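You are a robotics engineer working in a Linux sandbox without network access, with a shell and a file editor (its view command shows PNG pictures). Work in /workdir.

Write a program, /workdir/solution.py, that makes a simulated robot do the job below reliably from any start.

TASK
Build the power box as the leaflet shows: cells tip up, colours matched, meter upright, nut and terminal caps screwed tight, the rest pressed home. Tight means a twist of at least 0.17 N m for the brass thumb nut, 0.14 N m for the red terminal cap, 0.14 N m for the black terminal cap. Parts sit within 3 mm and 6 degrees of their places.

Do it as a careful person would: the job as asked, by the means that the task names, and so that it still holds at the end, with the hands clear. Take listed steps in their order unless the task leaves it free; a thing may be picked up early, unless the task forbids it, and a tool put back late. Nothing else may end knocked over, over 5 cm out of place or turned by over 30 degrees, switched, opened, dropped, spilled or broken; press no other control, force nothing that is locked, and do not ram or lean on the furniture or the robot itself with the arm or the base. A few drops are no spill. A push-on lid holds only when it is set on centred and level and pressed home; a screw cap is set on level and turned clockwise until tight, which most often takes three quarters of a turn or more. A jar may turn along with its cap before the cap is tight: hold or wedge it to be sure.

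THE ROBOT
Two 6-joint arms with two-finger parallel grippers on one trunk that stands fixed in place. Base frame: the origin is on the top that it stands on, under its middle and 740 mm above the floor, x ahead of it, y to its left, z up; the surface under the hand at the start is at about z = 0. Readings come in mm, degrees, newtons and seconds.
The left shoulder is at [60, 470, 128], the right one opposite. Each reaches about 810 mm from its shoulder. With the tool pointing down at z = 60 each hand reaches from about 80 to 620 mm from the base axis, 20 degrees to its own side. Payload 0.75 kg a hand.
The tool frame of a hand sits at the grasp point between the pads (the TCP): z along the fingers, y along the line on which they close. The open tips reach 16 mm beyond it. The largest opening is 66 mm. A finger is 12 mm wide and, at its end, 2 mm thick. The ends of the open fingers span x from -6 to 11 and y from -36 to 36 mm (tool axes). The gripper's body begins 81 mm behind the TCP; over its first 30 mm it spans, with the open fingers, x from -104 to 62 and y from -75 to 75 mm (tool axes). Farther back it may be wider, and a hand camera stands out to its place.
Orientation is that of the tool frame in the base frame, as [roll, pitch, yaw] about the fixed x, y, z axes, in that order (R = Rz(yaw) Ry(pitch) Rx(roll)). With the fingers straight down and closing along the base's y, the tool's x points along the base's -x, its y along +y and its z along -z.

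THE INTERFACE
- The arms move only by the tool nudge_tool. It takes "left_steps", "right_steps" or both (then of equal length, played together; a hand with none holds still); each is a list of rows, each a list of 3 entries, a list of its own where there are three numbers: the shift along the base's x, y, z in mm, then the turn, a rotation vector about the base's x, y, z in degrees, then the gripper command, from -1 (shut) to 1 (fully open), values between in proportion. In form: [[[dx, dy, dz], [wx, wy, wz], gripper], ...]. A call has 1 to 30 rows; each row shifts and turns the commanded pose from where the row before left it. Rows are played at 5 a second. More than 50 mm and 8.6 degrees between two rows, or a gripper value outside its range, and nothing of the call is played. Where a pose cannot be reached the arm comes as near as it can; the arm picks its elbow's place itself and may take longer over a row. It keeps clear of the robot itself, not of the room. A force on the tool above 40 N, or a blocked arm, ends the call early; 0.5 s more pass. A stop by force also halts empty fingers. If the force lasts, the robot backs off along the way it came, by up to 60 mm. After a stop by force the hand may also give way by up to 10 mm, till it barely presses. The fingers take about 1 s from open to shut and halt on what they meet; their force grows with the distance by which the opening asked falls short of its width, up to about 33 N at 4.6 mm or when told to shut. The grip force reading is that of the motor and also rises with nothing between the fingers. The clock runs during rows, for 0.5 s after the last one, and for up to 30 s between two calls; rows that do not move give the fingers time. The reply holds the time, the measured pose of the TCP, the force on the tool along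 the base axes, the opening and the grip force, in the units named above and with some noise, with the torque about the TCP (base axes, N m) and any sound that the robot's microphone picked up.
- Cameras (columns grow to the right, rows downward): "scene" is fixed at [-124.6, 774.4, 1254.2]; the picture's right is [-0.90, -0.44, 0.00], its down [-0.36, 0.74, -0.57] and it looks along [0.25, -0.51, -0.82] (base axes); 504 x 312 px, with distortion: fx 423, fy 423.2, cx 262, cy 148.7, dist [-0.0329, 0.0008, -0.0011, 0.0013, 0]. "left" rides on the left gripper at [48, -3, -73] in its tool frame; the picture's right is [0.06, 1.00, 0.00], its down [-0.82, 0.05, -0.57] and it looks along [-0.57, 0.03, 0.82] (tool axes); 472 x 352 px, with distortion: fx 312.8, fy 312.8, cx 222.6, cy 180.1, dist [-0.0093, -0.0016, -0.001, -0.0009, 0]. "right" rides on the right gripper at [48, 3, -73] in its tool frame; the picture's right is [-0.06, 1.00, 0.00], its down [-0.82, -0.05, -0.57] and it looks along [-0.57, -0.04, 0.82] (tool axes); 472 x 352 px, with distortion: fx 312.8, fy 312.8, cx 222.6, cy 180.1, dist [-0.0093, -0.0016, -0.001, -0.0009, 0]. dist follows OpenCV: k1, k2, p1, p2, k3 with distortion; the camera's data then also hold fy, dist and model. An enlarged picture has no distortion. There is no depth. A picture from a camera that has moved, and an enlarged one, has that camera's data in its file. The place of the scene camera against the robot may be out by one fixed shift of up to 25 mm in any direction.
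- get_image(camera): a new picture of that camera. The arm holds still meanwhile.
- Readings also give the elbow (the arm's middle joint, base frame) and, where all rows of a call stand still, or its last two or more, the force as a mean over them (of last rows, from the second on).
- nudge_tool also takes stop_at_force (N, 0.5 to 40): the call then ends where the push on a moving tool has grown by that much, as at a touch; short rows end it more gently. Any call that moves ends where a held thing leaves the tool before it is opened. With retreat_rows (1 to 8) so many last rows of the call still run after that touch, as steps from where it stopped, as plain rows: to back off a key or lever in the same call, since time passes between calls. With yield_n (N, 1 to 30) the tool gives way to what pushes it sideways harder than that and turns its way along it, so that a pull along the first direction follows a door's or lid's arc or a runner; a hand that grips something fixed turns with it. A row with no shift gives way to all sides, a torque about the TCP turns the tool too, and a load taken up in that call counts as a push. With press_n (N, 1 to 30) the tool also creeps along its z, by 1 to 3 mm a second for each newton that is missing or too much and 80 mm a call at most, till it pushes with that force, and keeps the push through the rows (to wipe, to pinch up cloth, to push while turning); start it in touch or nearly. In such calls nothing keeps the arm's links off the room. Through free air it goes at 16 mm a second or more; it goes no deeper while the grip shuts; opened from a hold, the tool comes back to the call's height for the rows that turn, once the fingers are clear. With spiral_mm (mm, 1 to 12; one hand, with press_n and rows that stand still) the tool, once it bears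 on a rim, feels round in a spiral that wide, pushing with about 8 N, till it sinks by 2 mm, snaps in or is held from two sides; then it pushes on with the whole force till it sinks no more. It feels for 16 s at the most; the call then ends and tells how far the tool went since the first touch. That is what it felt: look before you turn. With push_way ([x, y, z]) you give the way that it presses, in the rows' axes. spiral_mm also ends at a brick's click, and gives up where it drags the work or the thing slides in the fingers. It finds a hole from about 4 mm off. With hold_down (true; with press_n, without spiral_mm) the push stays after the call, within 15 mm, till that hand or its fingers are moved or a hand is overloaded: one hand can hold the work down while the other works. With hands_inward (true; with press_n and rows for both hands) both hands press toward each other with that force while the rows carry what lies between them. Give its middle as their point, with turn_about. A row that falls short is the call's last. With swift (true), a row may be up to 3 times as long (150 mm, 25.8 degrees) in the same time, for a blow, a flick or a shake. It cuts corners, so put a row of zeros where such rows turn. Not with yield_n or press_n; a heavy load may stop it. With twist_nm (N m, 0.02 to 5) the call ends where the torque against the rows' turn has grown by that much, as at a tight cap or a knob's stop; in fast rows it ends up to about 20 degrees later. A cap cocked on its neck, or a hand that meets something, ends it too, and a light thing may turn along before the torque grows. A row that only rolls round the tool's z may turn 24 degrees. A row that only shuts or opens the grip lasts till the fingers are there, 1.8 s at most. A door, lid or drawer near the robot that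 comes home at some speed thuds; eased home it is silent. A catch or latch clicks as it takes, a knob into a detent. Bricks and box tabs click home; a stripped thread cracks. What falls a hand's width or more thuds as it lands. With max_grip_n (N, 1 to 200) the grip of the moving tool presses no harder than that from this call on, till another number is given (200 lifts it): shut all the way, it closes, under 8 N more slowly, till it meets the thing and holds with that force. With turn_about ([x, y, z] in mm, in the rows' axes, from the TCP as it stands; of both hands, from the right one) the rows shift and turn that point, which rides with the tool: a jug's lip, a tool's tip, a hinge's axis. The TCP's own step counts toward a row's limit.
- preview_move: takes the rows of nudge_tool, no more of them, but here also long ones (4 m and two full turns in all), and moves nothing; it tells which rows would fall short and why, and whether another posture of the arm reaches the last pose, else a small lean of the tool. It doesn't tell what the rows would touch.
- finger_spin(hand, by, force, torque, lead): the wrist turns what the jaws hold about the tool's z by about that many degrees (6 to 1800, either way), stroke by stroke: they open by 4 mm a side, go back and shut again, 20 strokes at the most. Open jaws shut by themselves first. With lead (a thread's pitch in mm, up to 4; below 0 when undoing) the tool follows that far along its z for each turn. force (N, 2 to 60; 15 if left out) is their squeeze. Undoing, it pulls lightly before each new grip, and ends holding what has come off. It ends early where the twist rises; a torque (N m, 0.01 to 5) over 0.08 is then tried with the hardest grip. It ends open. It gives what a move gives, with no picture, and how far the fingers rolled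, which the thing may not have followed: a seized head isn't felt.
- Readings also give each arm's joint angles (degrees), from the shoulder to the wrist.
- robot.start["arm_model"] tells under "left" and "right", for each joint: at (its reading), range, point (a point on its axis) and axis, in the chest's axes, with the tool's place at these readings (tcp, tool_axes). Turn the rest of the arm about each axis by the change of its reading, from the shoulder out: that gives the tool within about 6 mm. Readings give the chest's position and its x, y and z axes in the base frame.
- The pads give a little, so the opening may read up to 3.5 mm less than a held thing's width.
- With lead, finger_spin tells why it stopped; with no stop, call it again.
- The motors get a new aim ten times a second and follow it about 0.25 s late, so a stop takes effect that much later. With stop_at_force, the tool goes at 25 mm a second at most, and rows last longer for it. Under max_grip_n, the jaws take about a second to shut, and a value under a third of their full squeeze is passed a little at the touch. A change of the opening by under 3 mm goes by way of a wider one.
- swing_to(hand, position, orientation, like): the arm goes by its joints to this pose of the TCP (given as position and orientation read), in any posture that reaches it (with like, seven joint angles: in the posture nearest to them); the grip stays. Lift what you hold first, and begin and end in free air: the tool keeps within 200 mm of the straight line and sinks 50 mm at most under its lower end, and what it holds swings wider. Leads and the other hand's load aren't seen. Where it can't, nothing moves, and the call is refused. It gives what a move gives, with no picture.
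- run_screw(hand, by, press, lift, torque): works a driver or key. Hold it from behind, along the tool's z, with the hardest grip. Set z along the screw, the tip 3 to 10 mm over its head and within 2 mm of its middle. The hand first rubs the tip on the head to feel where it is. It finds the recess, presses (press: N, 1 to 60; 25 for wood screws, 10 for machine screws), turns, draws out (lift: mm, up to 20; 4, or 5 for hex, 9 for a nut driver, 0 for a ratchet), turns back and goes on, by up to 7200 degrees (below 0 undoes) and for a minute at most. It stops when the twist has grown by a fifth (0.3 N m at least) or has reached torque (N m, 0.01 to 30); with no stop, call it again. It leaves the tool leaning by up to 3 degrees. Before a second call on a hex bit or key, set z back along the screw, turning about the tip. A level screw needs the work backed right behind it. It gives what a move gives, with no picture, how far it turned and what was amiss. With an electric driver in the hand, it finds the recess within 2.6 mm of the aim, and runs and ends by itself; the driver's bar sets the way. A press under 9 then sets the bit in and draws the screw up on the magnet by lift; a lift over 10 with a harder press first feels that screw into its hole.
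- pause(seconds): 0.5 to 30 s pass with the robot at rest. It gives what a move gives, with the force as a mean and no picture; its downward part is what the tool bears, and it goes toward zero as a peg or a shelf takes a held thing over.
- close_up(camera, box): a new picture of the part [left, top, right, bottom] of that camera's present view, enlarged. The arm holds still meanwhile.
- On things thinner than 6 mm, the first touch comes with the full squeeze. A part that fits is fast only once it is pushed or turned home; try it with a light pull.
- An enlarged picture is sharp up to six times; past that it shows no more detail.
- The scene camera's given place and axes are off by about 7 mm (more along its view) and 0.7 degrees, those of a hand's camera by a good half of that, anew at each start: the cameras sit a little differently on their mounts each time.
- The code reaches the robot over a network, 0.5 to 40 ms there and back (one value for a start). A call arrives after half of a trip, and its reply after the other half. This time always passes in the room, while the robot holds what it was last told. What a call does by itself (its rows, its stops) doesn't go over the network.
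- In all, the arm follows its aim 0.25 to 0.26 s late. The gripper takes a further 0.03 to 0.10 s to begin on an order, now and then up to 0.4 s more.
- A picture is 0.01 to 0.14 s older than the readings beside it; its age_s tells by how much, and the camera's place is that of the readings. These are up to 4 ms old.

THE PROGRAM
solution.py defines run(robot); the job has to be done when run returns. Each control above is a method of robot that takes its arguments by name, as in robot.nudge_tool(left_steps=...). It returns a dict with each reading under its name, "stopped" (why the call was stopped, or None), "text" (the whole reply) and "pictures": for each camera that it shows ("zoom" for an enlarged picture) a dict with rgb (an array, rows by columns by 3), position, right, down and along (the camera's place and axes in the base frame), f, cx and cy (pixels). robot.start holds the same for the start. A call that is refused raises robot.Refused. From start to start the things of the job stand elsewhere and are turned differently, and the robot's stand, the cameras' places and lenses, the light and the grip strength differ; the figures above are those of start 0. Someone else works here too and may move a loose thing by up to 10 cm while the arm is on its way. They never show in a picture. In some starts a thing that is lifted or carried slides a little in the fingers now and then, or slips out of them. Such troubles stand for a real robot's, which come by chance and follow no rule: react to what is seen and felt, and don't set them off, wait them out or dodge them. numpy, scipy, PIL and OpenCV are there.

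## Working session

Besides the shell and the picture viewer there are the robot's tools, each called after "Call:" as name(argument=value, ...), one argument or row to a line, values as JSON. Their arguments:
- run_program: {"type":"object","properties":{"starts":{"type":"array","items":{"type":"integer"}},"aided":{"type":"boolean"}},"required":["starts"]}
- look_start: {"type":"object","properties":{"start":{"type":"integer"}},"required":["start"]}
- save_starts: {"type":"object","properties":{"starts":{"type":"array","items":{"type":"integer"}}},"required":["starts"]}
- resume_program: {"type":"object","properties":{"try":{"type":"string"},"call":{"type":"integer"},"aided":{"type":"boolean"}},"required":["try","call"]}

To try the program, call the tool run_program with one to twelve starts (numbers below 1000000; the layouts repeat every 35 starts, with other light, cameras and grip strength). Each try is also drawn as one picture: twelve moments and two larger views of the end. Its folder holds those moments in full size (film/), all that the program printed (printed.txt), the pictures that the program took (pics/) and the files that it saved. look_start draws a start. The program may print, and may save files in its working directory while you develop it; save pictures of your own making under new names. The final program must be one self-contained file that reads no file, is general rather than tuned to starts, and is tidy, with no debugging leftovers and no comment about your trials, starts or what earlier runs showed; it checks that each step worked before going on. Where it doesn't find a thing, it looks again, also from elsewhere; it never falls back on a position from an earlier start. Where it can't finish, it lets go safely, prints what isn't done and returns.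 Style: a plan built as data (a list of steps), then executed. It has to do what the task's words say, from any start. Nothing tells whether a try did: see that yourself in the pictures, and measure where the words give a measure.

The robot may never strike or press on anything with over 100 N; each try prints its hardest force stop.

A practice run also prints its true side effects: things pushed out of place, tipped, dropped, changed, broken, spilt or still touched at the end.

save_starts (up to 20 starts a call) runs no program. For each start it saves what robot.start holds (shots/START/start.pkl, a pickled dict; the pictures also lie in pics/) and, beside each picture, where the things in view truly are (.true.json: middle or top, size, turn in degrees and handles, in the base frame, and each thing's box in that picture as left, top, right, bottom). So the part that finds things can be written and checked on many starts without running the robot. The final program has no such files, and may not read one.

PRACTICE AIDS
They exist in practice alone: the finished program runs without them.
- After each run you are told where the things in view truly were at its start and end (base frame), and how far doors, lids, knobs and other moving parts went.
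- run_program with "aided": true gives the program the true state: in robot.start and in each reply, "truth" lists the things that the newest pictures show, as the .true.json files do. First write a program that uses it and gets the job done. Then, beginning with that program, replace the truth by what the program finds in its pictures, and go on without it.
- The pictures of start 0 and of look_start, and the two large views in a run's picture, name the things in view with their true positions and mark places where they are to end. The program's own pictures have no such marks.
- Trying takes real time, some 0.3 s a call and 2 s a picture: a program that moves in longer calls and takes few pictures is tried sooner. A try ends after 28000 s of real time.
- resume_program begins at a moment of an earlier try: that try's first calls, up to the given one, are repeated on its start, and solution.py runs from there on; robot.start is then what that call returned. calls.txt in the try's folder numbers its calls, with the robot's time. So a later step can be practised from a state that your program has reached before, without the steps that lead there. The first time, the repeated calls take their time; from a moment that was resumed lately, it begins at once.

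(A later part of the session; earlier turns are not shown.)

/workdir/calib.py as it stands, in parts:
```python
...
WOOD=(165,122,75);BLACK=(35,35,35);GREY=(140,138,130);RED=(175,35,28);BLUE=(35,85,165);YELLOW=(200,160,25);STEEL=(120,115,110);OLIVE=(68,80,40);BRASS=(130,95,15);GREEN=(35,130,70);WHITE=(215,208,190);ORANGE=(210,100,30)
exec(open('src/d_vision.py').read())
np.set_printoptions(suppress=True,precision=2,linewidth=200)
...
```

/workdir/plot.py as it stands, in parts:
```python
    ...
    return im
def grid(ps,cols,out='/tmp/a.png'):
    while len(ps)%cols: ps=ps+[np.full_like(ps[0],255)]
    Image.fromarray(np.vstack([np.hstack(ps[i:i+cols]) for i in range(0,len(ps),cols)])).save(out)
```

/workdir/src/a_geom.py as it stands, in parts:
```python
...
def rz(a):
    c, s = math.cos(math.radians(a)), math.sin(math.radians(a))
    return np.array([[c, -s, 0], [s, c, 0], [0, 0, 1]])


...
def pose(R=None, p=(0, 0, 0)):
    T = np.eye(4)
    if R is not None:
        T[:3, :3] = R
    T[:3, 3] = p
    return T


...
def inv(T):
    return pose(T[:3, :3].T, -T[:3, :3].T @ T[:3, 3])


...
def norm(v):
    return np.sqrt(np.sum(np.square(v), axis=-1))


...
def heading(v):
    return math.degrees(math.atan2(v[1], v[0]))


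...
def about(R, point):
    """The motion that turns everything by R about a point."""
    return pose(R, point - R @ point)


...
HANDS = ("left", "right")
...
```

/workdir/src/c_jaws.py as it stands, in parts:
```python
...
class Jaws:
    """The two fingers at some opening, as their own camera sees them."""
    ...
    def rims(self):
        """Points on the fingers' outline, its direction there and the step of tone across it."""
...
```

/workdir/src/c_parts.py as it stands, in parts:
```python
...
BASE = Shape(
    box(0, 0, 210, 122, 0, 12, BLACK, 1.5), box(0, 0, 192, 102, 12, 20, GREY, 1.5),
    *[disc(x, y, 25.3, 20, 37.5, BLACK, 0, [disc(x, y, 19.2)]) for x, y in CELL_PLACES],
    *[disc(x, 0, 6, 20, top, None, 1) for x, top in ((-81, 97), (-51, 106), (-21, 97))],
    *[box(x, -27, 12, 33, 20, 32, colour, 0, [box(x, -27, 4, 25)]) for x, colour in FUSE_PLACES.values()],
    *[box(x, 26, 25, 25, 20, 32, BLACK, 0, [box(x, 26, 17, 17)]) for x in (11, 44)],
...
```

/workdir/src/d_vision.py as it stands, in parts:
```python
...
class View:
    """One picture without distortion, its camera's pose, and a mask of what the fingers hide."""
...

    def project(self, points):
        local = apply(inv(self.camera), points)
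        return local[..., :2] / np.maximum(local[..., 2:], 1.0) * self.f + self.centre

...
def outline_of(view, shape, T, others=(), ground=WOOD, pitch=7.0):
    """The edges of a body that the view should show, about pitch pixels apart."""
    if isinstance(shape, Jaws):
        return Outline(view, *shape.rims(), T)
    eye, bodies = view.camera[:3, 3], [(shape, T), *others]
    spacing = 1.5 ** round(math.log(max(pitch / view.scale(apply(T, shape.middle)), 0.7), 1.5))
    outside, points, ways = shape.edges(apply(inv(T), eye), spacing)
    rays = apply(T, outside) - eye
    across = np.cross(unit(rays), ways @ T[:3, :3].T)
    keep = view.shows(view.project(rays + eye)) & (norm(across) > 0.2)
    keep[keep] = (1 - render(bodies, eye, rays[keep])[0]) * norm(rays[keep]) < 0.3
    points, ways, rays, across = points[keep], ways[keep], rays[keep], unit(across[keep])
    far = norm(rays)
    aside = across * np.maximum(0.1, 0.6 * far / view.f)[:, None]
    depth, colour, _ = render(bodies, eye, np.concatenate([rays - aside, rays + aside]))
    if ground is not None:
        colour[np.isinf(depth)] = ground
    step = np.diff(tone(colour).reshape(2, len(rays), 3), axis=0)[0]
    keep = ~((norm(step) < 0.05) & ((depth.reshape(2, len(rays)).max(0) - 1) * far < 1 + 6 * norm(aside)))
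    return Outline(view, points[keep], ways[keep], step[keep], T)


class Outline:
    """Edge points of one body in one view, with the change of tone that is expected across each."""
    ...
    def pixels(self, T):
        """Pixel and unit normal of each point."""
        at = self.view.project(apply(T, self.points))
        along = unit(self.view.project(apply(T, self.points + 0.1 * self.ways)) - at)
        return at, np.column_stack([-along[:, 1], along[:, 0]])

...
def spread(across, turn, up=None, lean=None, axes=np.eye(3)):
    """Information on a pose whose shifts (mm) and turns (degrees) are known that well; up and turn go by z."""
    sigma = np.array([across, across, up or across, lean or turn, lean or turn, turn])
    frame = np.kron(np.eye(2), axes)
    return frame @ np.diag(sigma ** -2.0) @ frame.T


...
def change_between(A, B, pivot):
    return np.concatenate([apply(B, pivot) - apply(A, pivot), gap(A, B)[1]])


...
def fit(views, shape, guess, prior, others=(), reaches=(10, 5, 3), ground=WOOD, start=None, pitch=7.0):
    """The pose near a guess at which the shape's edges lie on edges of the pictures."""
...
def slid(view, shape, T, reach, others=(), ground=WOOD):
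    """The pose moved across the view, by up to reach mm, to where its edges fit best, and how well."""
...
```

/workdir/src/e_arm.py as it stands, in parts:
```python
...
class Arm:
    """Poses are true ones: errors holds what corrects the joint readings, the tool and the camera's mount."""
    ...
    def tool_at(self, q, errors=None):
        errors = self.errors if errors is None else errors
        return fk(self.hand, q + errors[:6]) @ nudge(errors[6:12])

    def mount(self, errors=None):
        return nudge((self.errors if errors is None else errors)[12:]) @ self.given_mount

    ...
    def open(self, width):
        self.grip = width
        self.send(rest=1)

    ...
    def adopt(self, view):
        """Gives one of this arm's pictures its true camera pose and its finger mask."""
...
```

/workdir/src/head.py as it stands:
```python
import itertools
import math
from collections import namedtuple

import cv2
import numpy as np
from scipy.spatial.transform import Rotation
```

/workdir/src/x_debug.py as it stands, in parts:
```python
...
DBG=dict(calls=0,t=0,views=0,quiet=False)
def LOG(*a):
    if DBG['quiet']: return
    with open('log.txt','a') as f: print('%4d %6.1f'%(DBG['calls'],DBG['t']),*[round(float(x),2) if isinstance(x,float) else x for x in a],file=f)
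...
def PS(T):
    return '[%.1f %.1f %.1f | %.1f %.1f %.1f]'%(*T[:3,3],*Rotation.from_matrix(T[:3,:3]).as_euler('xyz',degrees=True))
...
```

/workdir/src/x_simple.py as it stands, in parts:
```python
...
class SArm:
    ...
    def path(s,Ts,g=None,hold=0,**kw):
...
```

Call:
run_program(
  starts=[0,1,2,3,4,7,10,14,20,27,29,30],
  aided=true,
)

```text
start 0: the program ran to its end; ended at 75 s after 68 calls; force stops 0; side effects: none; picture: runs/011_start0/film.png
truly, at the start (base frame, mm): power box base middle [360.0, -29.0, 53.0], turned -89.0 degrees; battery cell middle [239.0, 62.0, 33.0], turned 71.0 degrees; battery cell middle [370.0, 309.0, 38.0], turned 142.0 degrees; battery cell middle [101.0, 184.0, 33.0], turned 83.0 degrees; battery cell middle [111.0, -69.0, 33.0], turned -42.0 degrees; contact plate middle [234.0, -86.0, 14.0], turned -98.0 degrees; brass thumb nut middle [458.0, 11.0, 8.0], turned -93.0 degrees; red fuse middle [465.0, 307.0, 17.0], turned -48.0 degrees; blue fuse middle [216.0, -1.0, 17.0], turned -49.0 degrees; yellow fuse middle [220.0, 105.0, 17.0], turned 139.0 degrees; relay middle [97.0, 130.0, 18.0], turned -140.0 degrees; relay middle [295.0, 398.0, 18.0], turned 44.0 degrees; finned charger middle [210.0, 402.0, 8.0], turned 95.0 degrees; power box hood middle [391.0, -274.0, 68.0], turned -90.0 degrees; volt meter middle [295.0, -342.0, 13.0], turned 140.0 degrees; charging outlet middle [491.0, -414.0, 13.0], turned -158.0 degrees
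truly, at the end (base frame, mm): power box base middle [360.0, -29.0, 53.0], turned -89.0 degrees; battery cell middle [239.0, 62.0, 33.0], turned 71.0 degrees; battery cell middle [370.0, 309.0, 38.0], turned 142.0 degrees; battery cell middle [101.0, 184.0, 33.0], turned 83.0 degrees; battery cell middle [216.0, 156.0, 33.0], turned 106.0 degrees; battery cell middle [111.0, -69.0, 33.0], turned -42.0 degrees; contact plate middle [234.0, -86.0, 14.0], turned -98.0 degrees; brass thumb nut middle [458.0, 11.0, 8.0], turned -93.0 degrees; blue fuse middle [216.0, -1.0, 17.0], turned -49.0 degrees; yellow fuse middle [220.0, 105.0, 17.0], turned 139.0 degrees; relay middle [97.0, 130.0, 18.0], turned -140.0 degrees; relay middle [295.0, 398.0, 18.0], turned 44.0 degrees; finned charger middle [210.0, 402.0, 8.0], turned 95.0 degrees; power box hood middle [391.0, -274.0, 68.0], turned -90.0 degrees; volt meter middle [295.0, -342.0, 13.0], turned 140.0 degrees; charging outlet middle [491.0, -414.0, 13.0], turned -158.0 degrees

start 1: the program ran to its end; ended at 73 s after 68 calls; force stops 0; side effects: none; picture: runs/011_start1/film.png
truly, at the start (base frame, mm): power box base middle [352.0, 8.0, 53.0], turned -94.0 degrees; battery cell middle [474.0, 313.0, 33.0], turned -118.0 degrees; battery cell middle [137.0, 320.0, 33.0], turned 171.0 degrees; battery cell middle [591.0, 337.0, 33.0], turned -126.0 degrees; battery cell middle [247.0, 49.0, 33.0], turned -28.0 degrees; battery cell middle [451.0, -1.0, 33.0], turned -97.0 degrees; battery cell middle [153.0, 104.0, 33.0], turned -67.0 degrees; contact plate middle [212.0, -157.0, 14.0], turned -85.0 degrees; brass thumb nut middle [241.0, -70.0, 8.0], turned 137.0 degrees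; red fuse middle [342.0, 391.0, 5.0], turned -109.0 degrees; blue fuse middle [199.0, 195.0, 17.0], turned -51.0 degrees; relay middle [456.0, -116.0, 18.0], turned -165.0 degrees; relay middle [198.0, 93.0, 18.0], turned -33.0 degrees; finned charger middle [159.0, -28.0, 8.0], turned -32.0 degrees; power box hood middle [511.0, -340.0, 68.0], turned -96.0 degrees; volt meter middle [100.0, -266.0, 13.0], turned 14.0 degrees
truly, at the end (base frame, mm): power box base middle [352.0, 8.0, 53.0], turned -94.0 degrees; battery cell middle [474.0, 313.0, 33.0], turned -118.0 degrees; battery cell middle [137.0, 320.0, 33.0], turned 171.0 degrees; battery cell middle [591.0, 337.0, 33.0], turned -126.0 degrees; battery cell middle [247.0, 49.0, 33.0], turned -28.0 degrees; battery cell middle [451.0, -1.0, 33.0], turned -97.0 degrees; battery cell middle [153.0, 104.0, 33.0], turned -67.0 degrees; contact plate middle [212.0, -157.0, 14.0], turned -85.0 degrees; brass thumb nut middle [241.0, -70.0, 8.0], turned 137.0 degrees; red fuse middle [342.0, 391.0, 5.0], turned -109.0 degrees; blue fuse middle [199.0, 195.0, 17.0], turned -51.0 degrees; yellow fuse middle [155.0, 374.0, 17.0], turned -169.0 degrees; relay middle [456.0, -116.0, 18.0], turned -165.0 degrees; relay middle [198.0, 93.0, 18.0], turned -33.0 degrees; finned charger middle [159.0, -28.0, 8.0], turned -32.0 degrees; power box hood middle [511.0, -340.0, 68.0], turned -96.0 degrees

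start 2: the program ran to its end; ended at 74 s after 68 calls; force stops 0; side effects: none; picture: runs/011_start2/film.png
truly, at the start (base frame, mm): power box base middle [342.0, -2.0, 53.0], turned -90.0 degrees; battery cell middle [234.0, 148.0, 33.0], turned 113.0 degrees; battery cell middle [450.0, 57.0, 33.0], turned -102.0 degrees; battery cell middle [230.0, -91.0, 33.0], turned 64.0 degrees; battery cell middle [246.0, 46.0, 33.0], turned 166.0 degrees; battery cell middle [247.0, 97.0, 33.0], turned 65.0 degrees; contact plate middle [260.0, -195.0, 14.0], turned -90.0 degrees; brass thumb nut middle [116.0, -40.0, 8.0], turned 170.0 degrees; red fuse middle [375.0, 129.0, 5.0], turned 95.0 degrees; blue fuse middle [484.0, 13.0, 17.0], turned -4.0 degrees; yellow fuse middle [249.0, -24.0, 17.0], turned -13.0 degrees; relay middle [182.0, -93.0, 18.0], turned -40.0 degrees; relay middle [145.0, 94.0, 18.0], turned -165.0 degrees; finned charger middle [407.0, 223.0, 33.0], turned -120.0 degrees; power box hood middle [370.0, -237.0, 68.0], turned -85.0 degrees; volt meter middle [232.0, -336.0, 13.0], turned 4.0 degrees
truly, at the end (base frame, mm): power box base middle [342.0, -2.0, 53.0], turned -90.0 degrees; battery cell middle [234.0, 148.0, 33.0], turned 113.0 degrees; battery cell middle [450.0, 57.0, 33.0], turned -102.0 degrees; battery cell middle [230.0, -91.0, 33.0], turned 64.0 degrees; battery cell middle [232.0, 277.0, 33.0], turned -75.0 degrees; battery cell middle [246.0, 46.0, 33.0], turned 166.0 degrees; battery cell middle [247.0, 97.0, 33.0], turned 65.0 degrees; contact plate middle [260.0, -195.0, 14.0], turned -90.0 degrees; brass thumb nut middle [116.0, -40.0, 8.0], turned 170.0 degrees; red fuse middle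 [375.0, 129.0, 5.0], turned 95.0 degrees; blue fuse middle [484.0, 13.0, 17.0], turned -4.0 degrees; yellow fuse middle [249.0, -24.0, 17.0], turned -13.0 degrees; relay middle [182.0, -93.0, 18.0], turned -40.0 degrees; relay middle [145.0, 94.0, 18.0], turned -165.0 degrees; finned charger middle [407.0, 223.0, 33.0], turned -120.0 degrees; power box hood middle [370.0, -237.0, 68.0], turned -85.0 degrees

start 3: the program ran to its end; ended at 75 s after 68 calls; force stops 0; side effects: none; picture: runs/011_start3/film.png
truly, at the start (base frame, mm): power box base middle [347.0, 4.0, 53.0], turned 87.0 degrees; battery cell middle [48.0, 105.0, 33.0], turned 110.0 degrees; battery cell middle [246.0, 30.0, 33.0], turned -178.0 degrees; battery cell middle [193.0, 133.0, 33.0], turned 162.0 degrees; battery cell middle [70.0, 173.0, 33.0], turned -2.0 degrees; contact plate middle [186.0, -151.0, 14.0], turned -104.0 degrees; brass thumb nut middle [189.0, -2.0, 8.0], turned 25.0 degrees; red fuse middle [290.0, 397.0, 17.0], turned -66.0 degrees; blue fuse middle [237.0, 95.0, 17.0], turned 77.0 degrees; yellow fuse middle [398.0, 238.0, 17.0], turned -6.0 degrees; relay middle [322.0, 232.0, 24.0], turned -33.0 degrees; relay middle [473.0, 346.0, 18.0], turned 62.0 degrees; finned charger middle [130.0, 91.0, 8.0], turned -3.0 degrees; power box hood middle [490.0, -238.0, 68.0], turned 173.0 degrees; volt meter middle [91.0, -210.0, 13.0], turned 160.0 degrees; charging outlet middle [242.0, -263.0, 13.0], turned -124.0 degrees
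truly, at the end (base frame, mm): power box base middle [347.0, 4.0, 53.0], turned 87.0 degrees; battery cell middle [48.0, 105.0, 33.0], turned 110.0 degrees; battery cell middle [271.0, 265.0, 38.0], turned 32.0 degrees; battery cell middle [246.0, 30.0, 33.0], turned -178.0 degrees; battery cell middle [193.0, 133.0, 33.0], turned 162.0 degrees; battery cell middle [70.0, 173.0, 33.0], turned -2.0 degrees; battery cell middle [204.0, 323.0, 38.0], turned -28.0 degrees; contact plate middle [186.0, -151.0, 14.0], turned -104.0 degrees; brass thumb nut middle [189.0, -2.0, 8.0], turned 25.0 degrees; red fuse middle [290.0, 397.0, 17.0], turned -66.0 degrees; blue fuse middle [237.0, 95.0, 17.0], turned 77.0 degrees; yellow fuse middle [398.0, 238.0, 17.0], turned -6.0 degrees; relay middle [322.0, 232.0, 24.0], turned -33.0 degrees; relay middle [473.0, 346.0, 18.0], turned 62.0 degrees; finned charger middle [130.0, 91.0, 8.0], turned -3.0 degrees; power box hood middle [490.0, -238.0, 68.0], turned 173.0 degrees

start 4: the program ran to its end; ended at 75 s after 68 calls; force stops 0; side effects: none; picture: runs/011_start4/film.png
truly, at the start (base frame, mm): power box base middle [343.0, -24.0, 53.0], turned -89.0 degrees; battery cell middle [276.0, 370.0, 33.0], turned 124.0 degrees; battery cell middle [386.0, 395.0, 33.0], turned -101.0 degrees; battery cell middle [296.0, 294.0, 38.0], turned 34.0 degrees; battery cell middle [332.0, 117.0, 9.0], turned 0.0 degrees; battery cell middle [160.0, 335.0, 33.0], turned -90.0 degrees; battery cell middle [382.0, 290.0, 38.0], turned 9.0 degrees; contact plate middle [263.0, -231.0, 14.0], turned -99.0 degrees; brass thumb nut middle [167.0, -322.0, 8.0], turned 157.0 degrees; red fuse middle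 [433.0, 209.0, 22.0], turned -123.0 degrees; blue fuse middle [481.0, 232.0, 17.0], turned -175.0 degrees; yellow fuse middle [206.0, 13.0, 17.0], turned -9.0 degrees; relay middle [164.0, 32.0, 18.0], turned 128.0 degrees; relay middle [453.0, 107.0, 18.0], turned 72.0 degrees; finned charger middle [453.0, 27.0, 8.0], turned 161.0 degrees; power box hood middle [495.0, -410.0, 68.0], turned -54.0 degrees
truly, at the end (base frame, mm): power box base middle [343.0, -24.0, 53.0], turned -89.0 degrees; battery cell middle [276.0, 370.0, 33.0], turned 124.0 degrees; battery cell middle [386.0, 395.0, 33.0], turned -101.0 degrees; battery cell middle [296.0, 294.0, 38.0], turned 34.0 degrees; battery cell middle [332.0, 117.0, 9.0], turned 0.0 degrees; battery cell middle [382.0, 290.0, 38.0], turned 9.0 degrees; contact plate middle [263.0, -231.0, 14.0], turned -99.0 degrees; brass thumb nut middle [167.0, -322.0, 8.0], turned 157.0 degrees; yellow fuse middle [206.0, 13.0, 17.0], turned -9.0 degrees; relay middle [164.0, 32.0, 18.0], turned 128.0 degrees; relay middle [453.0, 107.0, 18.0], turned 72.0 degrees; finned charger middle [453.0, 27.0, 8.0], turned 161.0 degrees; power box hood middle [495.0, -410.0, 68.0], turned -54.0 degrees; volt meter middle [112.0, -203.0, 13.0], turned -41.0 degrees; charging outlet middle [80.0, -70.0, 13.0], turned -130.0 degrees; switch knob middle [245.0, -412.0, 9.0], turned 80.0 degrees

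start 7: the program ran to its end; ended at 73 s after 68 calls; force stops 0; side effects: none; picture: runs/011_start7/film.png
truly, at the start (base frame, mm): power box base middle [410.0, -190.0, 53.0], turned -107.0 degrees; battery cell middle [293.0, -2.0, 38.0], turned 100.0 degrees; battery cell middle [526.0, 73.0, 33.0], turned -54.0 degrees; battery cell middle [287.0, -140.0, 33.0], turned 5.0 degrees; battery cell middle [188.0, 61.0, 33.0], turned -120.0 degrees; battery cell middle [468.0, 153.0, 33.0], turned -114.0 degrees; battery cell middle [200.0, -123.0, 33.0], turned -86.0 degrees; contact plate middle [254.0, -415.0, 14.0], turned -84.0 degrees; brass thumb nut middle [361.0, -643.0, 8.0], turned 173.0 degrees; red fuse middle [102.0, -122.0, 17.0], turned -143.0 degrees; blue fuse middle [173.0, 8.0, 17.0], turned -13.0 degrees; yellow fuse middle [254.0, -187.0, 17.0], turned -23.0 degrees; relay middle [374.0, 189.0, 18.0], turned -154.0 degrees; relay middle [268.0, -259.0, 18.0], turned 156.0 degrees; finned charger middle [185.0, -253.0, 8.0], turned -37.0 degrees; power box hood middle [540.0, -563.0, 68.0], turned 101.0 degrees
truly, at the end (base frame, mm): power box base middle [410.0, -190.0, 53.0], turned -107.0 degrees; battery cell middle [293.0, -2.0, 38.0], turned 100.0 degrees; battery cell middle [526.0, 73.0, 33.0], turned -54.0 degrees; battery cell middle [287.0, -140.0, 33.0], turned 5.0 degrees; battery cell middle [188.0, 61.0, 33.0], turned -120.0 degrees; battery cell middle [468.0, 153.0, 33.0], turned -114.0 degrees; battery cell middle [200.0, -123.0, 33.0], turned -86.0 degrees; contact plate middle [254.0, -415.0, 14.0], turned -84.0 degrees; brass thumb nut middle [361.0, -643.0, 8.0], turned 173.0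 degrees; red fuse middle [102.0, -122.0, 17.0], turned -143.0 degrees; blue fuse middle [173.0, 8.0, 17.0], turned -13.0 degrees; yellow fuse middle [254.0, -187.0, 17.0], turned -23.0 degrees; relay middle [374.0, 189.0, 18.0], turned -154.0 degrees; relay middle [268.0, -259.0, 18.0], turned 156.0 degrees; finned charger middle [185.0, -253.0, 8.0], turned -37.0 degrees; power box hood middle [540.0, -563.0, 68.0], turned 101.0 degrees

start 10: the program ran to its end; ended at 73 s after 69 calls; force stops 0; side effects: none; picture: runs/011_start10/film.png
truly, at the start (base frame, mm): power box base middle [239.0, -71.0, 53.0], turned -179.0 degrees; battery cell middle [551.0, 274.0, 33.0], turned -63.0 degrees; battery cell middle [116.0, 200.0, 33.0], turned 36.0 degrees; battery cell middle [314.0, 110.0, 33.0], turned 134.0 degrees; battery cell middle [488.0, 150.0, 33.0], turned 85.0 degrees; battery cell middle [207.0, 327.0, 33.0], turned 25.0 degrees; battery cell middle [383.0, 160.0, 38.0], turned 179.0 degrees; contact plate middle [250.0, -193.0, 14.0], turned -90.0 degrees; brass thumb nut middle [356.0, -184.0, 8.0], turned -156.0 degrees; red fuse middle [314.0, 45.0, 17.0], turned 109.0 degrees; blue fuse middle [92.0, 96.0, 17.0], turned -42.0 degrees; yellow fuse middle [301.0, 381.0, 17.0], turned 165.0 degrees; relay middle [432.0, -69.0, 18.0], turned 97.0 degrees; relay middle [358.0, 108.0, 18.0], turned -66.0 degrees; finned charger middle [178.0, 121.0, 8.0], turned -87.0 degrees; power box hood middle [472.0, -346.0, 68.0], turned -117.0 degrees
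truly, at the end (base frame, mm): power box base middle [239.0, -71.0, 53.0], turned -179.0 degrees; battery cell middle [551.0, 274.0, 33.0], turned -63.0 degrees; battery cell middle [116.0, 200.0, 33.0], turned 36.0 degrees; battery cell middle [314.0, 110.0, 33.0], turned 134.0 degrees; battery cell middle [488.0, 150.0, 33.0], turned 85.0 degrees; battery cell middle [207.0, 327.0, 33.0], turned 25.0 degrees; battery cell middle [383.0, 160.0, 38.0], turned 179.0 degrees; contact plate middle [250.0, -193.0, 14.0], turned -90.0 degrees; brass thumb nut middle [356.0, -184.0, 8.0], turned -156.0 degrees; red fuse middle [314.0, 45.0, 17.0], turned 109.0 degrees; blue fuse middle [92.0, 96.0, 17.0], turned -42.0 degrees; relay middle [432.0, -69.0, 18.0], turned 97.0 degrees; relay middle [358.0, 108.0, 18.0], turned -66.0 degrees; finned charger middle [178.0, 121.0, 8.0], turned -87.0 degrees; power box hood middle [472.0, -346.0, 68.0], turned -117.0 degrees; volt meter middle [187.0, -315.0, 13.0], turned -53.0 degrees

start 14: the program ran to its end; ended at 75 s after 68 calls; force stops 0; side effects: none; picture: runs/011_start14/film.png
truly, at the start (base frame, mm): power box base middle [347.0, -127.0, 53.0], turned -178.0 degrees; battery cell middle [288.0, -1.0, 33.0], turned -111.0 degrees; battery cell middle [506.0, 237.0, 33.0], turned 38.0 degrees; battery cell middle [419.0, 45.0, 33.0], turned -165.0 degrees; battery cell middle [301.0, 196.0, 38.0], turned -95.0 degrees; battery cell middle [145.0, 188.0, 33.0], turned 53.0 degrees; battery cell middle [126.0, 258.0, 33.0], turned -82.0 degrees; contact plate middle [216.0, -249.0, 14.0], turned -89.0 degrees; brass thumb nut middle [93.0, -123.0, 8.0], turned 116.0 degrees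; red fuse middle [211.0, 102.0, 22.0], turned 171.0 degrees; blue fuse middle [149.0, 363.0, 17.0], turned -106.0 degrees; yellow fuse middle [80.0, 17.0, 17.0], turned -107.0 degrees; relay middle [163.0, 30.0, 18.0], turned 8.0 degrees; relay middle [314.0, 346.0, 18.0], turned -156.0 degrees; finned charger middle [70.0, 189.0, 8.0], turned -39.0 degrees; power box hood middle [385.0, -310.0, 68.0], turned -90.0 degrees
truly, at the end (base frame, mm): power box base middle [347.0, -127.0, 53.0], turned -178.0 degrees; battery cell middle [288.0, -1.0, 33.0], turned -111.0 degrees; battery cell middle [506.0, 237.0, 33.0], turned 38.0 degrees; battery cell middle [419.0, 45.0, 33.0], turned -165.0 degrees; battery cell middle [301.0, 196.0, 38.0], turned -95.0 degrees; battery cell middle [145.0, 188.0, 33.0], turned 53.0 degrees; battery cell middle [126.0, 258.0, 33.0], turned -82.0 degrees; contact plate middle [216.0, -249.0, 14.0], turned -89.0 degrees; brass thumb nut middle [93.0, -123.0, 8.0], turned 116.0 degrees; red fuse middle [211.0, 102.0, 22.0], turned 171.0 degrees; blue fuse middle [149.0, 363.0, 17.0], turned -106.0 degrees; yellow fuse middle [80.0, 17.0, 17.0], turned -107.0 degrees; relay middle [163.0, 30.0, 18.0], turned 8.0 degrees; relay middle [314.0, 346.0, 18.0], turned -156.0 degrees; finned charger middle [70.0, 189.0, 8.0], turned -39.0 degrees; power box hood middle [385.0, -310.0, 68.0], turned -90.0 degrees

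start 20: the program ran to its end; ended at 76 s after 68 calls; force stops 0; side effects: none; picture: runs/011_start20/film.png
truly, at the start (base frame, mm): power box base middle [266.0, 21.0, 53.0], turned -38.0 degrees; battery cell middle [386.0, 368.0, 9.0], turned -178.0 degrees; battery cell middle [289.0, 366.0, 9.0], turned -165.0 degrees; battery cell middle [371.0, 408.0, 9.0], turned 122.0 degrees; battery cell middle [450.0, 182.0, 33.0], turned 78.0 degrees; battery cell middle [450.0, 132.0, 33.0], turned -28.0 degrees; contact plate middle [337.0, -226.0, 14.0], turned -63.0 degrees; brass thumb nut middle [457.0, -111.0, 8.0], turned -26.0 degrees; red fuse middle [404.0, 210.0, 22.0], turned 155.0 degrees; blue fuse middle [193.0, 371.0, 17.0], turned 127.0 degrees; relay middle [480.0, 261.0, 13.0], turned 124.0 degrees; relay middle [121.0, 249.0, 18.0], turned -113.0 degrees; finned charger middle [345.0, 222.0, 33.0], turned -137.0 degrees; power box hood middle [503.0, -302.0, 68.0], turned 1.0 degrees; charging outlet middle [223.0, -201.0, 13.0], turned -18.0 degrees; switch knob middle [307.0, -121.0, 9.0], turned 23.0 degrees
truly, at the end (base frame, mm): power box base middle [266.0, 21.0, 53.0], turned -38.0 degrees; battery cell middle [386.0, 368.0, 9.0], turned -178.0 degrees; battery cell middle [289.0, 366.0, 9.0], turned -165.0 degrees; battery cell middle [371.0, 408.0, 9.0], turned 122.0 degrees; battery cell middle [450.0, 182.0, 33.0], turned 78.0 degrees; battery cell middle [194.0, 299.0, 33.0], turned 159.0 degrees; battery cell middle [450.0, 132.0, 33.0], turned -28.0 degrees; contact plate middle [337.0, -226.0, 14.0], turned -63.0 degrees; brass thumb nut middle [457.0, -111.0, 8.0], turned -26.0 degrees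; red fuse middle [404.0, 210.0, 22.0], turned 155.0 degrees; blue fuse middle [193.0, 371.0, 17.0], turned 127.0 degrees; yellow fuse middle [198.0, 182.0, 17.0], turned 87.0 degrees; relay middle [480.0, 261.0, 13.0], turned 124.0 degrees; relay middle [121.0, 249.0, 18.0], turned -113.0 degrees; finned charger middle [345.0, 222.0, 33.0], turned -137.0 degrees; power box hood middle [503.0, -302.0, 68.0], turned 1.0 degrees

start 27: the program ran to its end; ended at 72 s after 68 calls; force stops 0; side effects: none; picture: runs/011_start27/film.png
truly, at the start (base frame, mm): power box base middle [225.0, -20.0, 53.0], turned 78.0 degrees; battery cell middle [161.0, 215.0, 33.0], turned -137.0 degrees; battery cell middle [379.0, 16.0, 33.0], turned -47.0 degrees; battery cell middle [458.0, 71.0, 33.0], turned -123.0 degrees; battery cell middle [153.0, 273.0, 33.0], turned 46.0 degrees; battery cell middle [349.0, -27.0, 33.0], turned 51.0 degrees; contact plate middle [251.0, -225.0, 14.0], turned -89.0 degrees; brass thumb nut middle [289.0, -376.0, 8.0], turned -176.0 degrees; blue fuse middle [261.0, 386.0, 17.0], turned 12.0 degrees; yellow fuse middle [223.0, 214.0, 17.0], turned 179.0 degrees; relay middle [433.0, -74.0, 18.0], turned 10.0 degrees; relay middle [482.0, 21.0, 18.0], turned -163.0 degrees; finned charger middle [544.0, 331.0, 8.0], turned 118.0 degrees; power box hood middle [435.0, -260.0, 68.0], turned -90.0 degrees; volt meter middle [339.0, -289.0, 13.0], turned 109.0 degrees; charging outlet middle [102.0, -84.0, 13.0], turned 98.0 degrees
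truly, at the end (base frame, mm): power box base middle [225.0, -20.0, 53.0], turned 78.0 degrees; battery cell middle [161.0, 215.0, 33.0], turned -137.0 degrees; battery cell middle [379.0, 16.0, 33.0], turned -47.0 degrees; battery cell middle [458.0, 71.0, 33.0], turned -123.0 degrees; battery cell middle [153.0, 273.0, 33.0], turned 46.0 degrees; battery cell middle [310.0, 231.0, 38.0], turned 166.0 degrees; battery cell middle [349.0, -27.0, 33.0], turned 51.0 degrees; contact plate middle [251.0, -225.0, 14.0], turned -89.0 degrees; brass thumb nut middle [289.0, -376.0, 8.0], turned -176.0 degrees; blue fuse middle [261.0, 386.0, 17.0], turned 12.0 degrees; yellow fuse middle [223.0, 214.0, 17.0], turned 179.0 degrees; relay middle [433.0, -74.0, 18.0], turned 10.0 degrees; relay middle [482.0, 21.0, 18.0], turned -163.0 degrees; finned charger middle [544.0, 331.0, 8.0], turned 118.0 degrees; power box hood middle [435.0, -260.0, 68.0], turned -90.0 degrees; volt meter middle [339.0, -289.0, 13.0], turned 109.0 degrees

start 29: the program ran to its end; ended at 77 s after 69 calls; force stops 0; side effects: none; picture: runs/011_start29/film.png
truly, at the start (base frame, mm): power box base middle [217.0, -83.0, 53.0], turned -23.0 degrees; battery cell middle [243.0, 306.0, 33.0], turned 146.0 degrees; battery cell middle [201.0, 49.0, 33.0], turned 146.0 degrees; battery cell middle [468.0, 90.0, 33.0], turned -25.0 degrees; battery cell middle [387.0, 228.0, 38.0], turned -146.0 degrees; battery cell middle [305.0, 303.0, 33.0], turned 141.0 degrees; battery cell middle [398.0, -37.0, 33.0], turned 47.0 degrees; contact plate middle [261.0, -241.0, 14.0], turned -78.0 degrees; brass thumb nut middle [295.0, -406.0, 8.0], turned 73.0 degrees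; red fuse middle [112.0, 49.0, 17.0], turned 60.0 degrees; blue fuse middle [485.0, 202.0, 17.0], turned -58.0 degrees; yellow fuse middle [226.0, 266.0, 6.0], turned 131.0 degrees; relay middle [444.0, -84.0, 18.0], turned -115.0 degrees; relay middle [509.0, 288.0, 18.0], turned -74.0 degrees; finned charger middle [417.0, 75.0, 31.0], turned 6.0 degrees; power box hood middle [444.0, -384.0, 68.0], turned 13.0 degrees
truly, at the end (base frame, mm): power box base middle [217.0, -83.0, 53.0], turned -23.0 degrees; battery cell middle [243.0, 306.0, 33.0], turned 146.0 degrees; battery cell middle [201.0, 49.0, 33.0], turned 146.0 degrees; battery cell middle [468.0, 90.0, 33.0], turned -25.0 degrees; battery cell middle [387.0, 228.0, 38.0], turned -146.0 degrees; battery cell middle [305.0, 303.0, 33.0], turned 141.0 degrees; battery cell middle [398.0, -37.0, 33.0], turned 47.0 degrees; contact plate middle [261.0, -241.0, 14.0], turned -78.0 degrees; brass thumb nut middle [295.0, -406.0, 8.0], turned 73.0 degrees; red fuse middle [112.0, 49.0, 17.0], turned 60.0 degrees; blue fuse middle [485.0, 202.0, 17.0], turned -58.0 degrees; yellow fuse middle [226.0, 266.0, 6.0], turned 131.0 degrees; relay middle [444.0, -84.0, 18.0], turned -115.0 degrees; relay middle [509.0, 288.0, 18.0], turned -74.0 degrees; finned charger middle [417.0, 75.0, 31.0], turned 6.0 degrees; power box hood middle [444.0, -384.0, 68.0], turned 13.0 degrees

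start 30: the program ran to its end; ended at 75 s after 68 calls; force stops 0; side effects: none; picture: runs/011_start30/film.png
truly, at the start (base frame, mm): power box base middle [353.0, -130.0, 53.0], turned -164.0 degrees; battery cell middle [489.0, 155.0, 33.0], turned 162.0 degrees; battery cell middle [353.0, 53.0, 38.0], turned -28.0 degrees; battery cell middle [125.0, 139.0, 33.0], turned -122.0 degrees; battery cell middle [212.0, 287.0, 33.0], turned 42.0 degrees; battery cell middle [166.0, 249.0, 33.0], turned 177.0 degrees; battery cell middle [350.0, 289.0, 33.0], turned 77.0 degrees; contact plate middle [264.0, -281.0, 14.0], turned -84.0 degrees; brass thumb nut middle [135.0, -259.0, 8.0], turned 6.0 degrees; red fuse middle [385.0, 112.0, 22.0], turned -108.0 degrees; yellow fuse middle [109.0, 180.0, 17.0], turned -90.0 degrees; relay middle [465.0, 93.0, 18.0], turned 65.0 degrees; relay middle [366.0, 3.0, 18.0], turned 69.0 degrees; finned charger middle [145.0, -72.0, 8.0], turned -121.0 degrees; power box hood middle [460.0, -516.0, 68.0], turned -154.0 degrees; volt meter middle [492.0, -346.0, 13.0], turned -38.0 degrees
truly, at the end (base frame, mm): power box base middle [353.0, -130.0, 53.0], turned -164.0 degrees; battery cell middle [489.0, 155.0, 33.0], turned 162.0 degrees; battery cell middle [353.0, 53.0, 38.0], turned -28.0 degrees; battery cell middle [125.0, 139.0, 33.0], turned -122.0 degrees; battery cell middle [212.0, 287.0, 33.0], turned 42.0 degrees; battery cell middle [166.0, 249.0, 33.0], turned 177.0 degrees; battery cell middle [350.0, 289.0, 33.0], turned 77.0 degrees; contact plate middle [264.0, -281.0, 14.0], turned -84.0 degrees; brass thumb nut middle [135.0, -259.0, 8.0], turned 6.0 degrees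; red fuse middle [385.0, 112.0, 22.0], turned -108.0 degrees; blue fuse middle [302.0, 283.0, 17.0], turned -107.0 degrees; yellow fuse middle [109.0, 180.0, 17.0], turned -90.0 degrees; relay middle [465.0, 93.0, 18.0], turned 65.0 degrees; relay middle [366.0, 3.0, 18.0], turned 69.0 degrees; finned charger middle [145.0, -72.0, 8.0], turned -121.0 degrees; power box hood middle [460.0, -516.0, 68.0], turned -154.0 degrees
```

```bash
cd /workdir
cat > dev.py <<'E'
import pickle,time,json,glob,os,sys
from PIL import Image
from plot import panel,grid
for f in ['head','x_debug']+sorted(os.path.basename(p)[:-3] for p in glob.glob('/workdir/src/[a-m]_*.py')):
    exec(compile(open(f'/workdir/src/{f}.py').read(),f'src/{f}.py','exec'))
DBG['quiet']=True
def load_views(run,tags=None):
    out=[];f=open(f'/workdir/runs/{run}/views.pkl','rb');n=-1
    while True:
        try: d=pickle.load(f)
        except EOFError: return out
        n+=1
        if tags and not (d['tag'] in tags if not callable(tags) else tags(d,n)): continue
        d['rgb']=cv2.imdecode(d['png'],1);v=View(d);v.number=n
        for k in('q','opening','hand','errors','given','call','tag'): setattr(v,k,d[k])
        v.arm=arm_of(v);v.arm.adopt(v);out.append(v)
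def arm_of(v):
    a=Arm.__new__(Arm);a.hand=v.hand;a.errors=v.errors.copy();a.given_mount=v.given;a.q=v.q;a.opening=v.opening;a.side=1 if v.hand=='left' else -1;a.held=a.hold=None;a.grip=66;return a
def truth(n):
    seen={}
    for c in ['scene','left','right']:
        for t in json.load(open(f'/workdir/shots/{n%35}/pics/000_{c}.true.json'))['things']: seen[(t['name'],tuple(t['centre']))]=t
    return list(seen.values())
def sheet(ims,cols,out='/tmp/a.png',w=None):
    h=max(i.shape[0] for i in ims);ww=max(i.shape[1] for i in ims)
    M=np.zeros((h*((len(ims)+cols-1)//cols),ww*cols,3),np.uint8)
    for k,i in enumerate(ims): M[h*(k//cols):h*(k//cols)+i.shape[0],ww*(k%cols):ww*(k%cols)+i.shape[1]]=i
    if w: M=cv2.resize(M,None,fx=w/M.shape[1],fy=w/M.shape[1],interpolation=cv2.INTER_AREA)
    Image.fromarray(M).save(out)
def draw(view,shape,T,img=None,k=1,others=(),text=None,gamma=.7):
    if img is None: img=cv2.resize((255*(view.rgb/255.)**gamma).astype(np.uint8),None,fx=k,fy=k)
    if text: cv2.putText(img,text,(3,14),0,.5,(255,255,0),1,cv2.LINE_AA)
    if shape is None: return img
    o=outline_of(view,shape,T,others,pitch=5)
    if len(o.points)==0: return img
    for p,s in zip((o.pixels(T)[0]+.5)*k-.5,o.signed):
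        cv2.circle(img,(int(p[0]*16),int(p[1]*16)),10,(0,255,255) if s else (255,0,255),-1,cv2.LINE_AA,4)
    return img
S11=[0,1,2,3,4,7,10,14,20,27,29,30]
E
cat > /tmp/f.py <<'E'
from dev import *
ims=[]
for s in (2,7,20,29): ims+=[v.rgb for v in load_views(f'011_start{s}',['survey'])]
sheet(ims,6,w=1950)
E
./py /tmp/f.py
```

```text
(no output)
```

View /tmp/a.png

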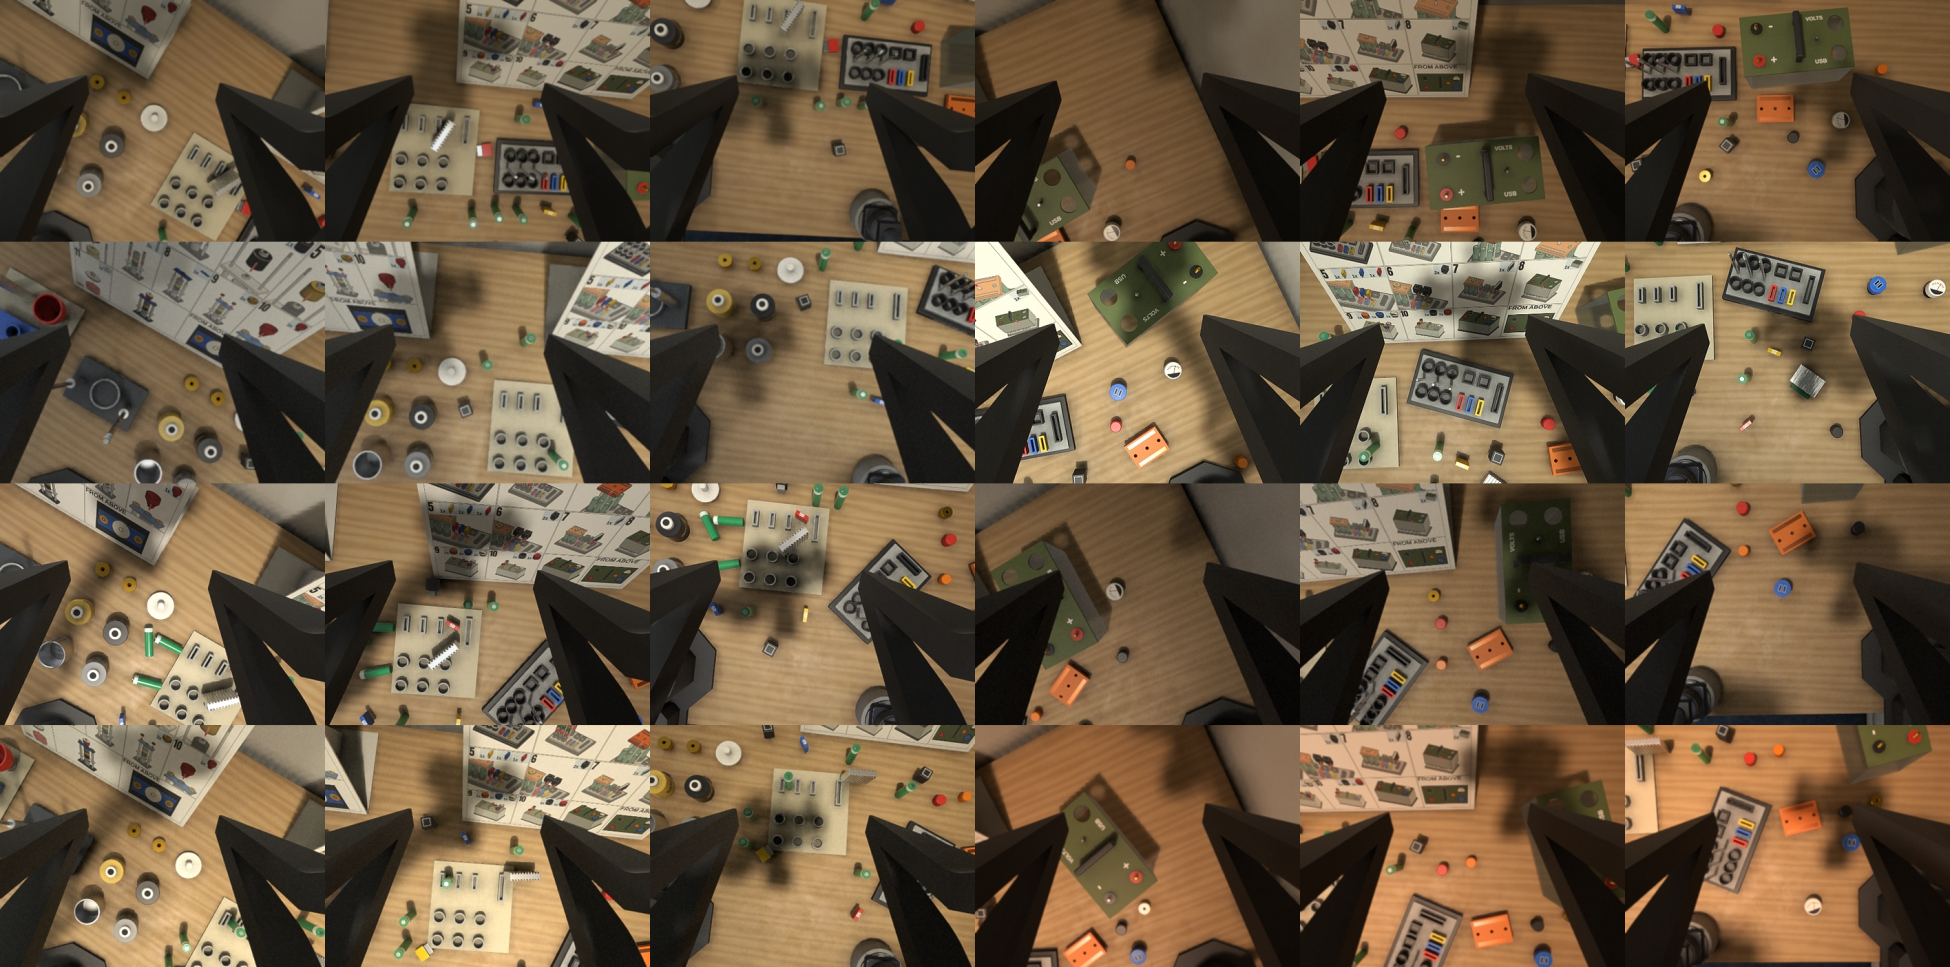

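```bash
cd /workdir && ./py - <<'E'
s=open('src/d_vision.py').read()
s=s.replace('''    if isinstance(shape, Jaws):
        return Outline(view, *shape.rims(), T)''','''    if shape is Jaws:
        return Outline(view, *Jaws(view.opening).rims(), T)''')
s=s.replace('''    def project(self, points):''','''    def placed(self, camera, masked=True):
        """The same picture with its camera's pose given in another frame."""
        other = copy.copy(self)
        other.camera, other.hidden = camera, self.hidden * masked
        return other

    def project(self, points):''')
open('src/d_vision.py','w').write(s)
E
sed -i '1i import copy' src/head.py
cat > src/f_calib.py <<'E'
# ---------------------------------------------------------------- calibration of the arms from their own pictures

ERROR_SIZES = np.array([1.2, 0.8, 1.0, 4.0, 2.0, 4.0, 0.4, 0.4, 0.8, 0.15, 0.15, 0.15, 4.0, 4.0, 4.0, 0.5, 0.5, 0.5])


def whitener(information, floor):
    """The matrix that turns a miss of a pose into standard deviations, with at least the floor's uncertainty."""
    covariance = np.linalg.inv(information + 1e-6 * np.eye(6)) + np.linalg.inv(floor)
    return np.linalg.cholesky(np.linalg.inv(covariance)).T


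def calibrate_mount(arm, views):
    """Finds where the camera sits from where it sees the fingers."""
    views = [view.placed(arm.given_mount, masked=False) for view in views]
    starts = [np.eye(4)] + [slid(view, Jaws, np.eye(4), 11)[0] for view in views[:3]]
    best = max((fit(views, Jaws, np.eye(4), spread(5, 0.5), reaches=(16, 10, 5, 3), start=T) for T in starts),
               key=lambda found: found.score)
    arm.errors[12:] = change_between(np.eye(4), inv(best.T), Jaws.middle)
    arm.mount_seen = arm.errors[12:].copy(), whitener(best.information, spread(0.1, 0.15))
    LOG("mount", arm.hand, best.score, arm.errors[12:])  #DBG
    return best.score > 0.35


def calibrate_joints(arms, sightings, base):
    """Adjusts the arms' errors till all sightings agree on one base that stands level; returns its pose."""
    def misses(x):
        errors = dict(zip(arms, x[:36].reshape(2, 18)))
        T = pose(rz(x[38]), (x[36], x[37], 0))
        rows = [errors[arm] / ERROR_SIZES for arm in arms] + [(x[36:] - first[36:]) / 100]
        rows += [arm.mount_seen[1] @ (errors[arm][12:] - arm.mount_seen[0]) for arm in arms]
        for arm, q, seen, white in sightings:
            camera = arm.tool_at(q, errors[arm]) @ arm.mount(errors[arm])
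            miss = white @ change_between(seen, inv(camera) @ T, BASE.middle)
            rows.append(miss / (1 + miss @ miss / 25) ** 0.25)
        return np.concatenate(rows)

    first = np.concatenate([*(arm.errors for arm in arms), base[:2, 3], [heading(base[:, 0])]])
    result = least_squares(misses, first, max_nfev=12, xtol=1e-4)
    for arm, errors in zip(arms, result.x[:36].reshape(2, 18)):
        arm.errors = errors
    DBG["calib"] = norm(result.fun[51:].reshape(-1, 6))  #DBG
    return pose(rz(result.x[38]), (*result.x[36:38], 0))


def sight_base(arm, view, base, rough):
    """The base's pose in the camera's frame with its certainty, or None."""
    arm.adopt(view)
    starts = [slid(view, BASE, about(rz(turn), base[:3, 3]) @ base, 60 if rough else 8)
              for turn in ((-10, -5, 0, 5, 10) if rough else (0,))]
    start = max(starts, key=lambda found: found[1])[0]
    found = fit([view], BASE, start, spread(20, 4), reaches=(14, 10, 7, 5, 3) if rough else (7, 4, 3))
    LOG("sight", arm.hand, view.number, found.score, found.count)  #DBG
    if found.score < 0.42 or found.count < 150:
        return None
    frame = np.kron(np.eye(2), view.camera[:3, :3])
    return arm, view.q, inv(view.camera) @ found.T, whitener(frame.T @ found.information @ frame, spread(0.5, 0.1))


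E
sed -i 's/^from scipy.spatial.transform/from scipy.optimize import least_squares\nfrom scipy.spatial.transform/' src/head.py
cat > /tmp/f.py <<'E'
from dev import *
out={}
for s in S11:
    t0=time.time()
    V=load_views(f'011_start{s}',['survey','finger','base'])
    arms=[next(v.arm for v in V if v.hand==h) for h in HANDS]
    b=truth(s)[0];base=pose(rz(b['yaw']),b['centre'][:2]+[0]);B0=base
    sc=[];LOG0=LOG
    import dev;dev.LOG=lambda *a:sc.append(round(float(a[2] if a[0]=='mount' else a[3]),2))
    for a in arms: calibrate_mount(a,[v for v in V if v.hand==a.hand and v.tag!='base'])
    for rough in (True,False):
        S=[x for x in (sight_base(a,v,base,rough) for a in arms for v in V if v.hand==a.hand and v.tag=='base') if x]
        base=calibrate_joints(arms,S,base)
    print(s,'%.1fs'%(time.time()-t0),sc[:2],sum(x>.42 for x in sc[2:12]),sc[12:],np.round(DBG['calib'],1),PS(inv(B0)@base))
    out[s]=([a.errors for a in arms],base)
pickle.dump(out,open('cal11.pkl','wb'))
E=np.array([e for o in out.values() for e in o[0]]);print(E.mean(0));print(E.std(0))
E
./py /tmp/f.py
```

```text
0 4.3s [0.74, 0.81] 10 [0.69, 0.66, 0.8, 0.57, 0.61, 0.58, 0.66, 0.66, 0.56, 0.76] [1.3 1.2 1.  1.1 1.  2.1 1.1 1.4 1.9 1.6] [3.6 1.4 0.0 | 0.0 0.0 0.4]
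1 3.8s [0.85, 0.8] 10 [0.67, 0.72, 0.63, 0.6, 0.68, 0.58, 0.78, 0.71, 0.75, 0.61] [1.2 2.3 1.1 0.8 2.  2.  2.  1.  2.  0.5] [-0.7 7.5 0.0 | 0.0 0.0 0.1]
2 3.8s [0.74, 0.8] 10 [0.66, 0.74, 0.65, 0.62, 0.6, 0.63, 0.58, 0.6, 0.54, 0.7] [1.1 0.7 1.2 0.6 0.4 2.5 3.1 1.  2.3 1.5] [2.2 0.6 0.0 | 0.0 0.0 0.6]
3 4.0s [0.84, 0.82] 10 [0.68, 0.69, 0.65, 0.64, 0.63, 0.6, 0.73, 0.71, 0.69, 0.57] [0.8 1.4 2.1 1.6 2.7 2.3 1.4 1.3 1.6 1.4] [2.5 3.0 0.0 | 0.0 0.0 0.2]
4 3.9s [0.8, 0.82] 10 [0.68, 0.79, 0.71, 0.75, 0.63, 0.61, 0.66, 0.64, 0.57, 0.71] [3.1 2.5 2.1 1.3 2.6 2.7 2.3 1.6 1.8 0.8] [-4.0 -2.9 0.0 | 0.0 0.0 0.2]
7 3.8s [0.75, 0.85] 10 [0.67, 0.61, 0.7, 0.67, 0.66, 0.64, 0.7, 0.7, 0.68, 0.74] [2.1 3.4 1.5 1.6 1.7 2.8 4.5 2.3 2.9 1.7] [-1.2 -1.8 0.0 | 0.0 0.0 -0.2]
10 3.7s [0.81, 0.78] 10 [0.72, 0.62, 0.61, 0.69, 0.63, 0.63, 0.61, 0.73, 0.58, 0.53] [1.7 1.1 1.5 1.8 1.5 3.  2.5 1.7 2.4 2.5] [2.7 5.1 0.0 | 0.0 0.0 -0.9]
14 3.9s [0.77, 0.81] 9 [0.57, 0.65, 0.65, 0.72, 0.59, 0.51, 0.32, 0.59, 0.47, 0.8] [3.2 1.3 1.3 2.2 2.1 1.9 1.7 3.7 1.8] [-4.8 5.7 0.0 | 0.0 0.0 -0.6]
20 3.8s [0.81, 0.74] 10 [0.57, 0.72, 0.81, 0.77, 0.56, 0.54, 0.68, 0.54, 0.53, 0.57] [3.5 2.8 2.6 2.3 2.9 5.6 1.2 5.  4.3 5.2] [-3.2 1.8 0.0 | 0.0 0.0 0.1]
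27 3.7s [0.83, 0.82] 10 [0.72, 0.74, 0.78, 0.75, 0.65, 0.66, 0.68, 0.69, 0.72, 0.67] [2.1 2.1 1.5 1.1 2.  3.1 2.9 2.2 1.3 2.3] [0.1 -5.2 0.0 | 0.0 0.0 0.7]
29 3.9s [0.82, 0.75] 10 [0.54, 0.67, 0.74, 0.74, 0.6, 0.62, 0.56, 0.6, 0.59, 0.65] [2.8 2.  3.1 1.3 1.9 1.2 1.3 2.5 2.4 3.3] [-1.4 1.9 0.0 | 0.0 0.0 0.1]
30 3.8s [0.84, 0.79] 10 [0.61, 0.69, 0.69, 0.76, 0.66, 0.46, 0.62, 0.67, 0.59, 0.78] [1.8 2.2 1.  1.6 1.2 2.9 1.  1.3 2.  1.2] [-2.2 -0.5 0.0 | 0.0 0.0 0.0]
[-0.06  0.12 -0.09  0.17 -0.38 -0.59 -0.73 -0.04  0.21 -0.01 -0.06 -0.    2.12 -0.07 -0.88 -0.08 -0.09 -0.05]
[0.88 0.31 0.34 2.68 1.29 2.42 0.24 0.24 0.4  0.08 0.03 0.   3.63 1.89 4.78 0.17 0.21 0.21]
```

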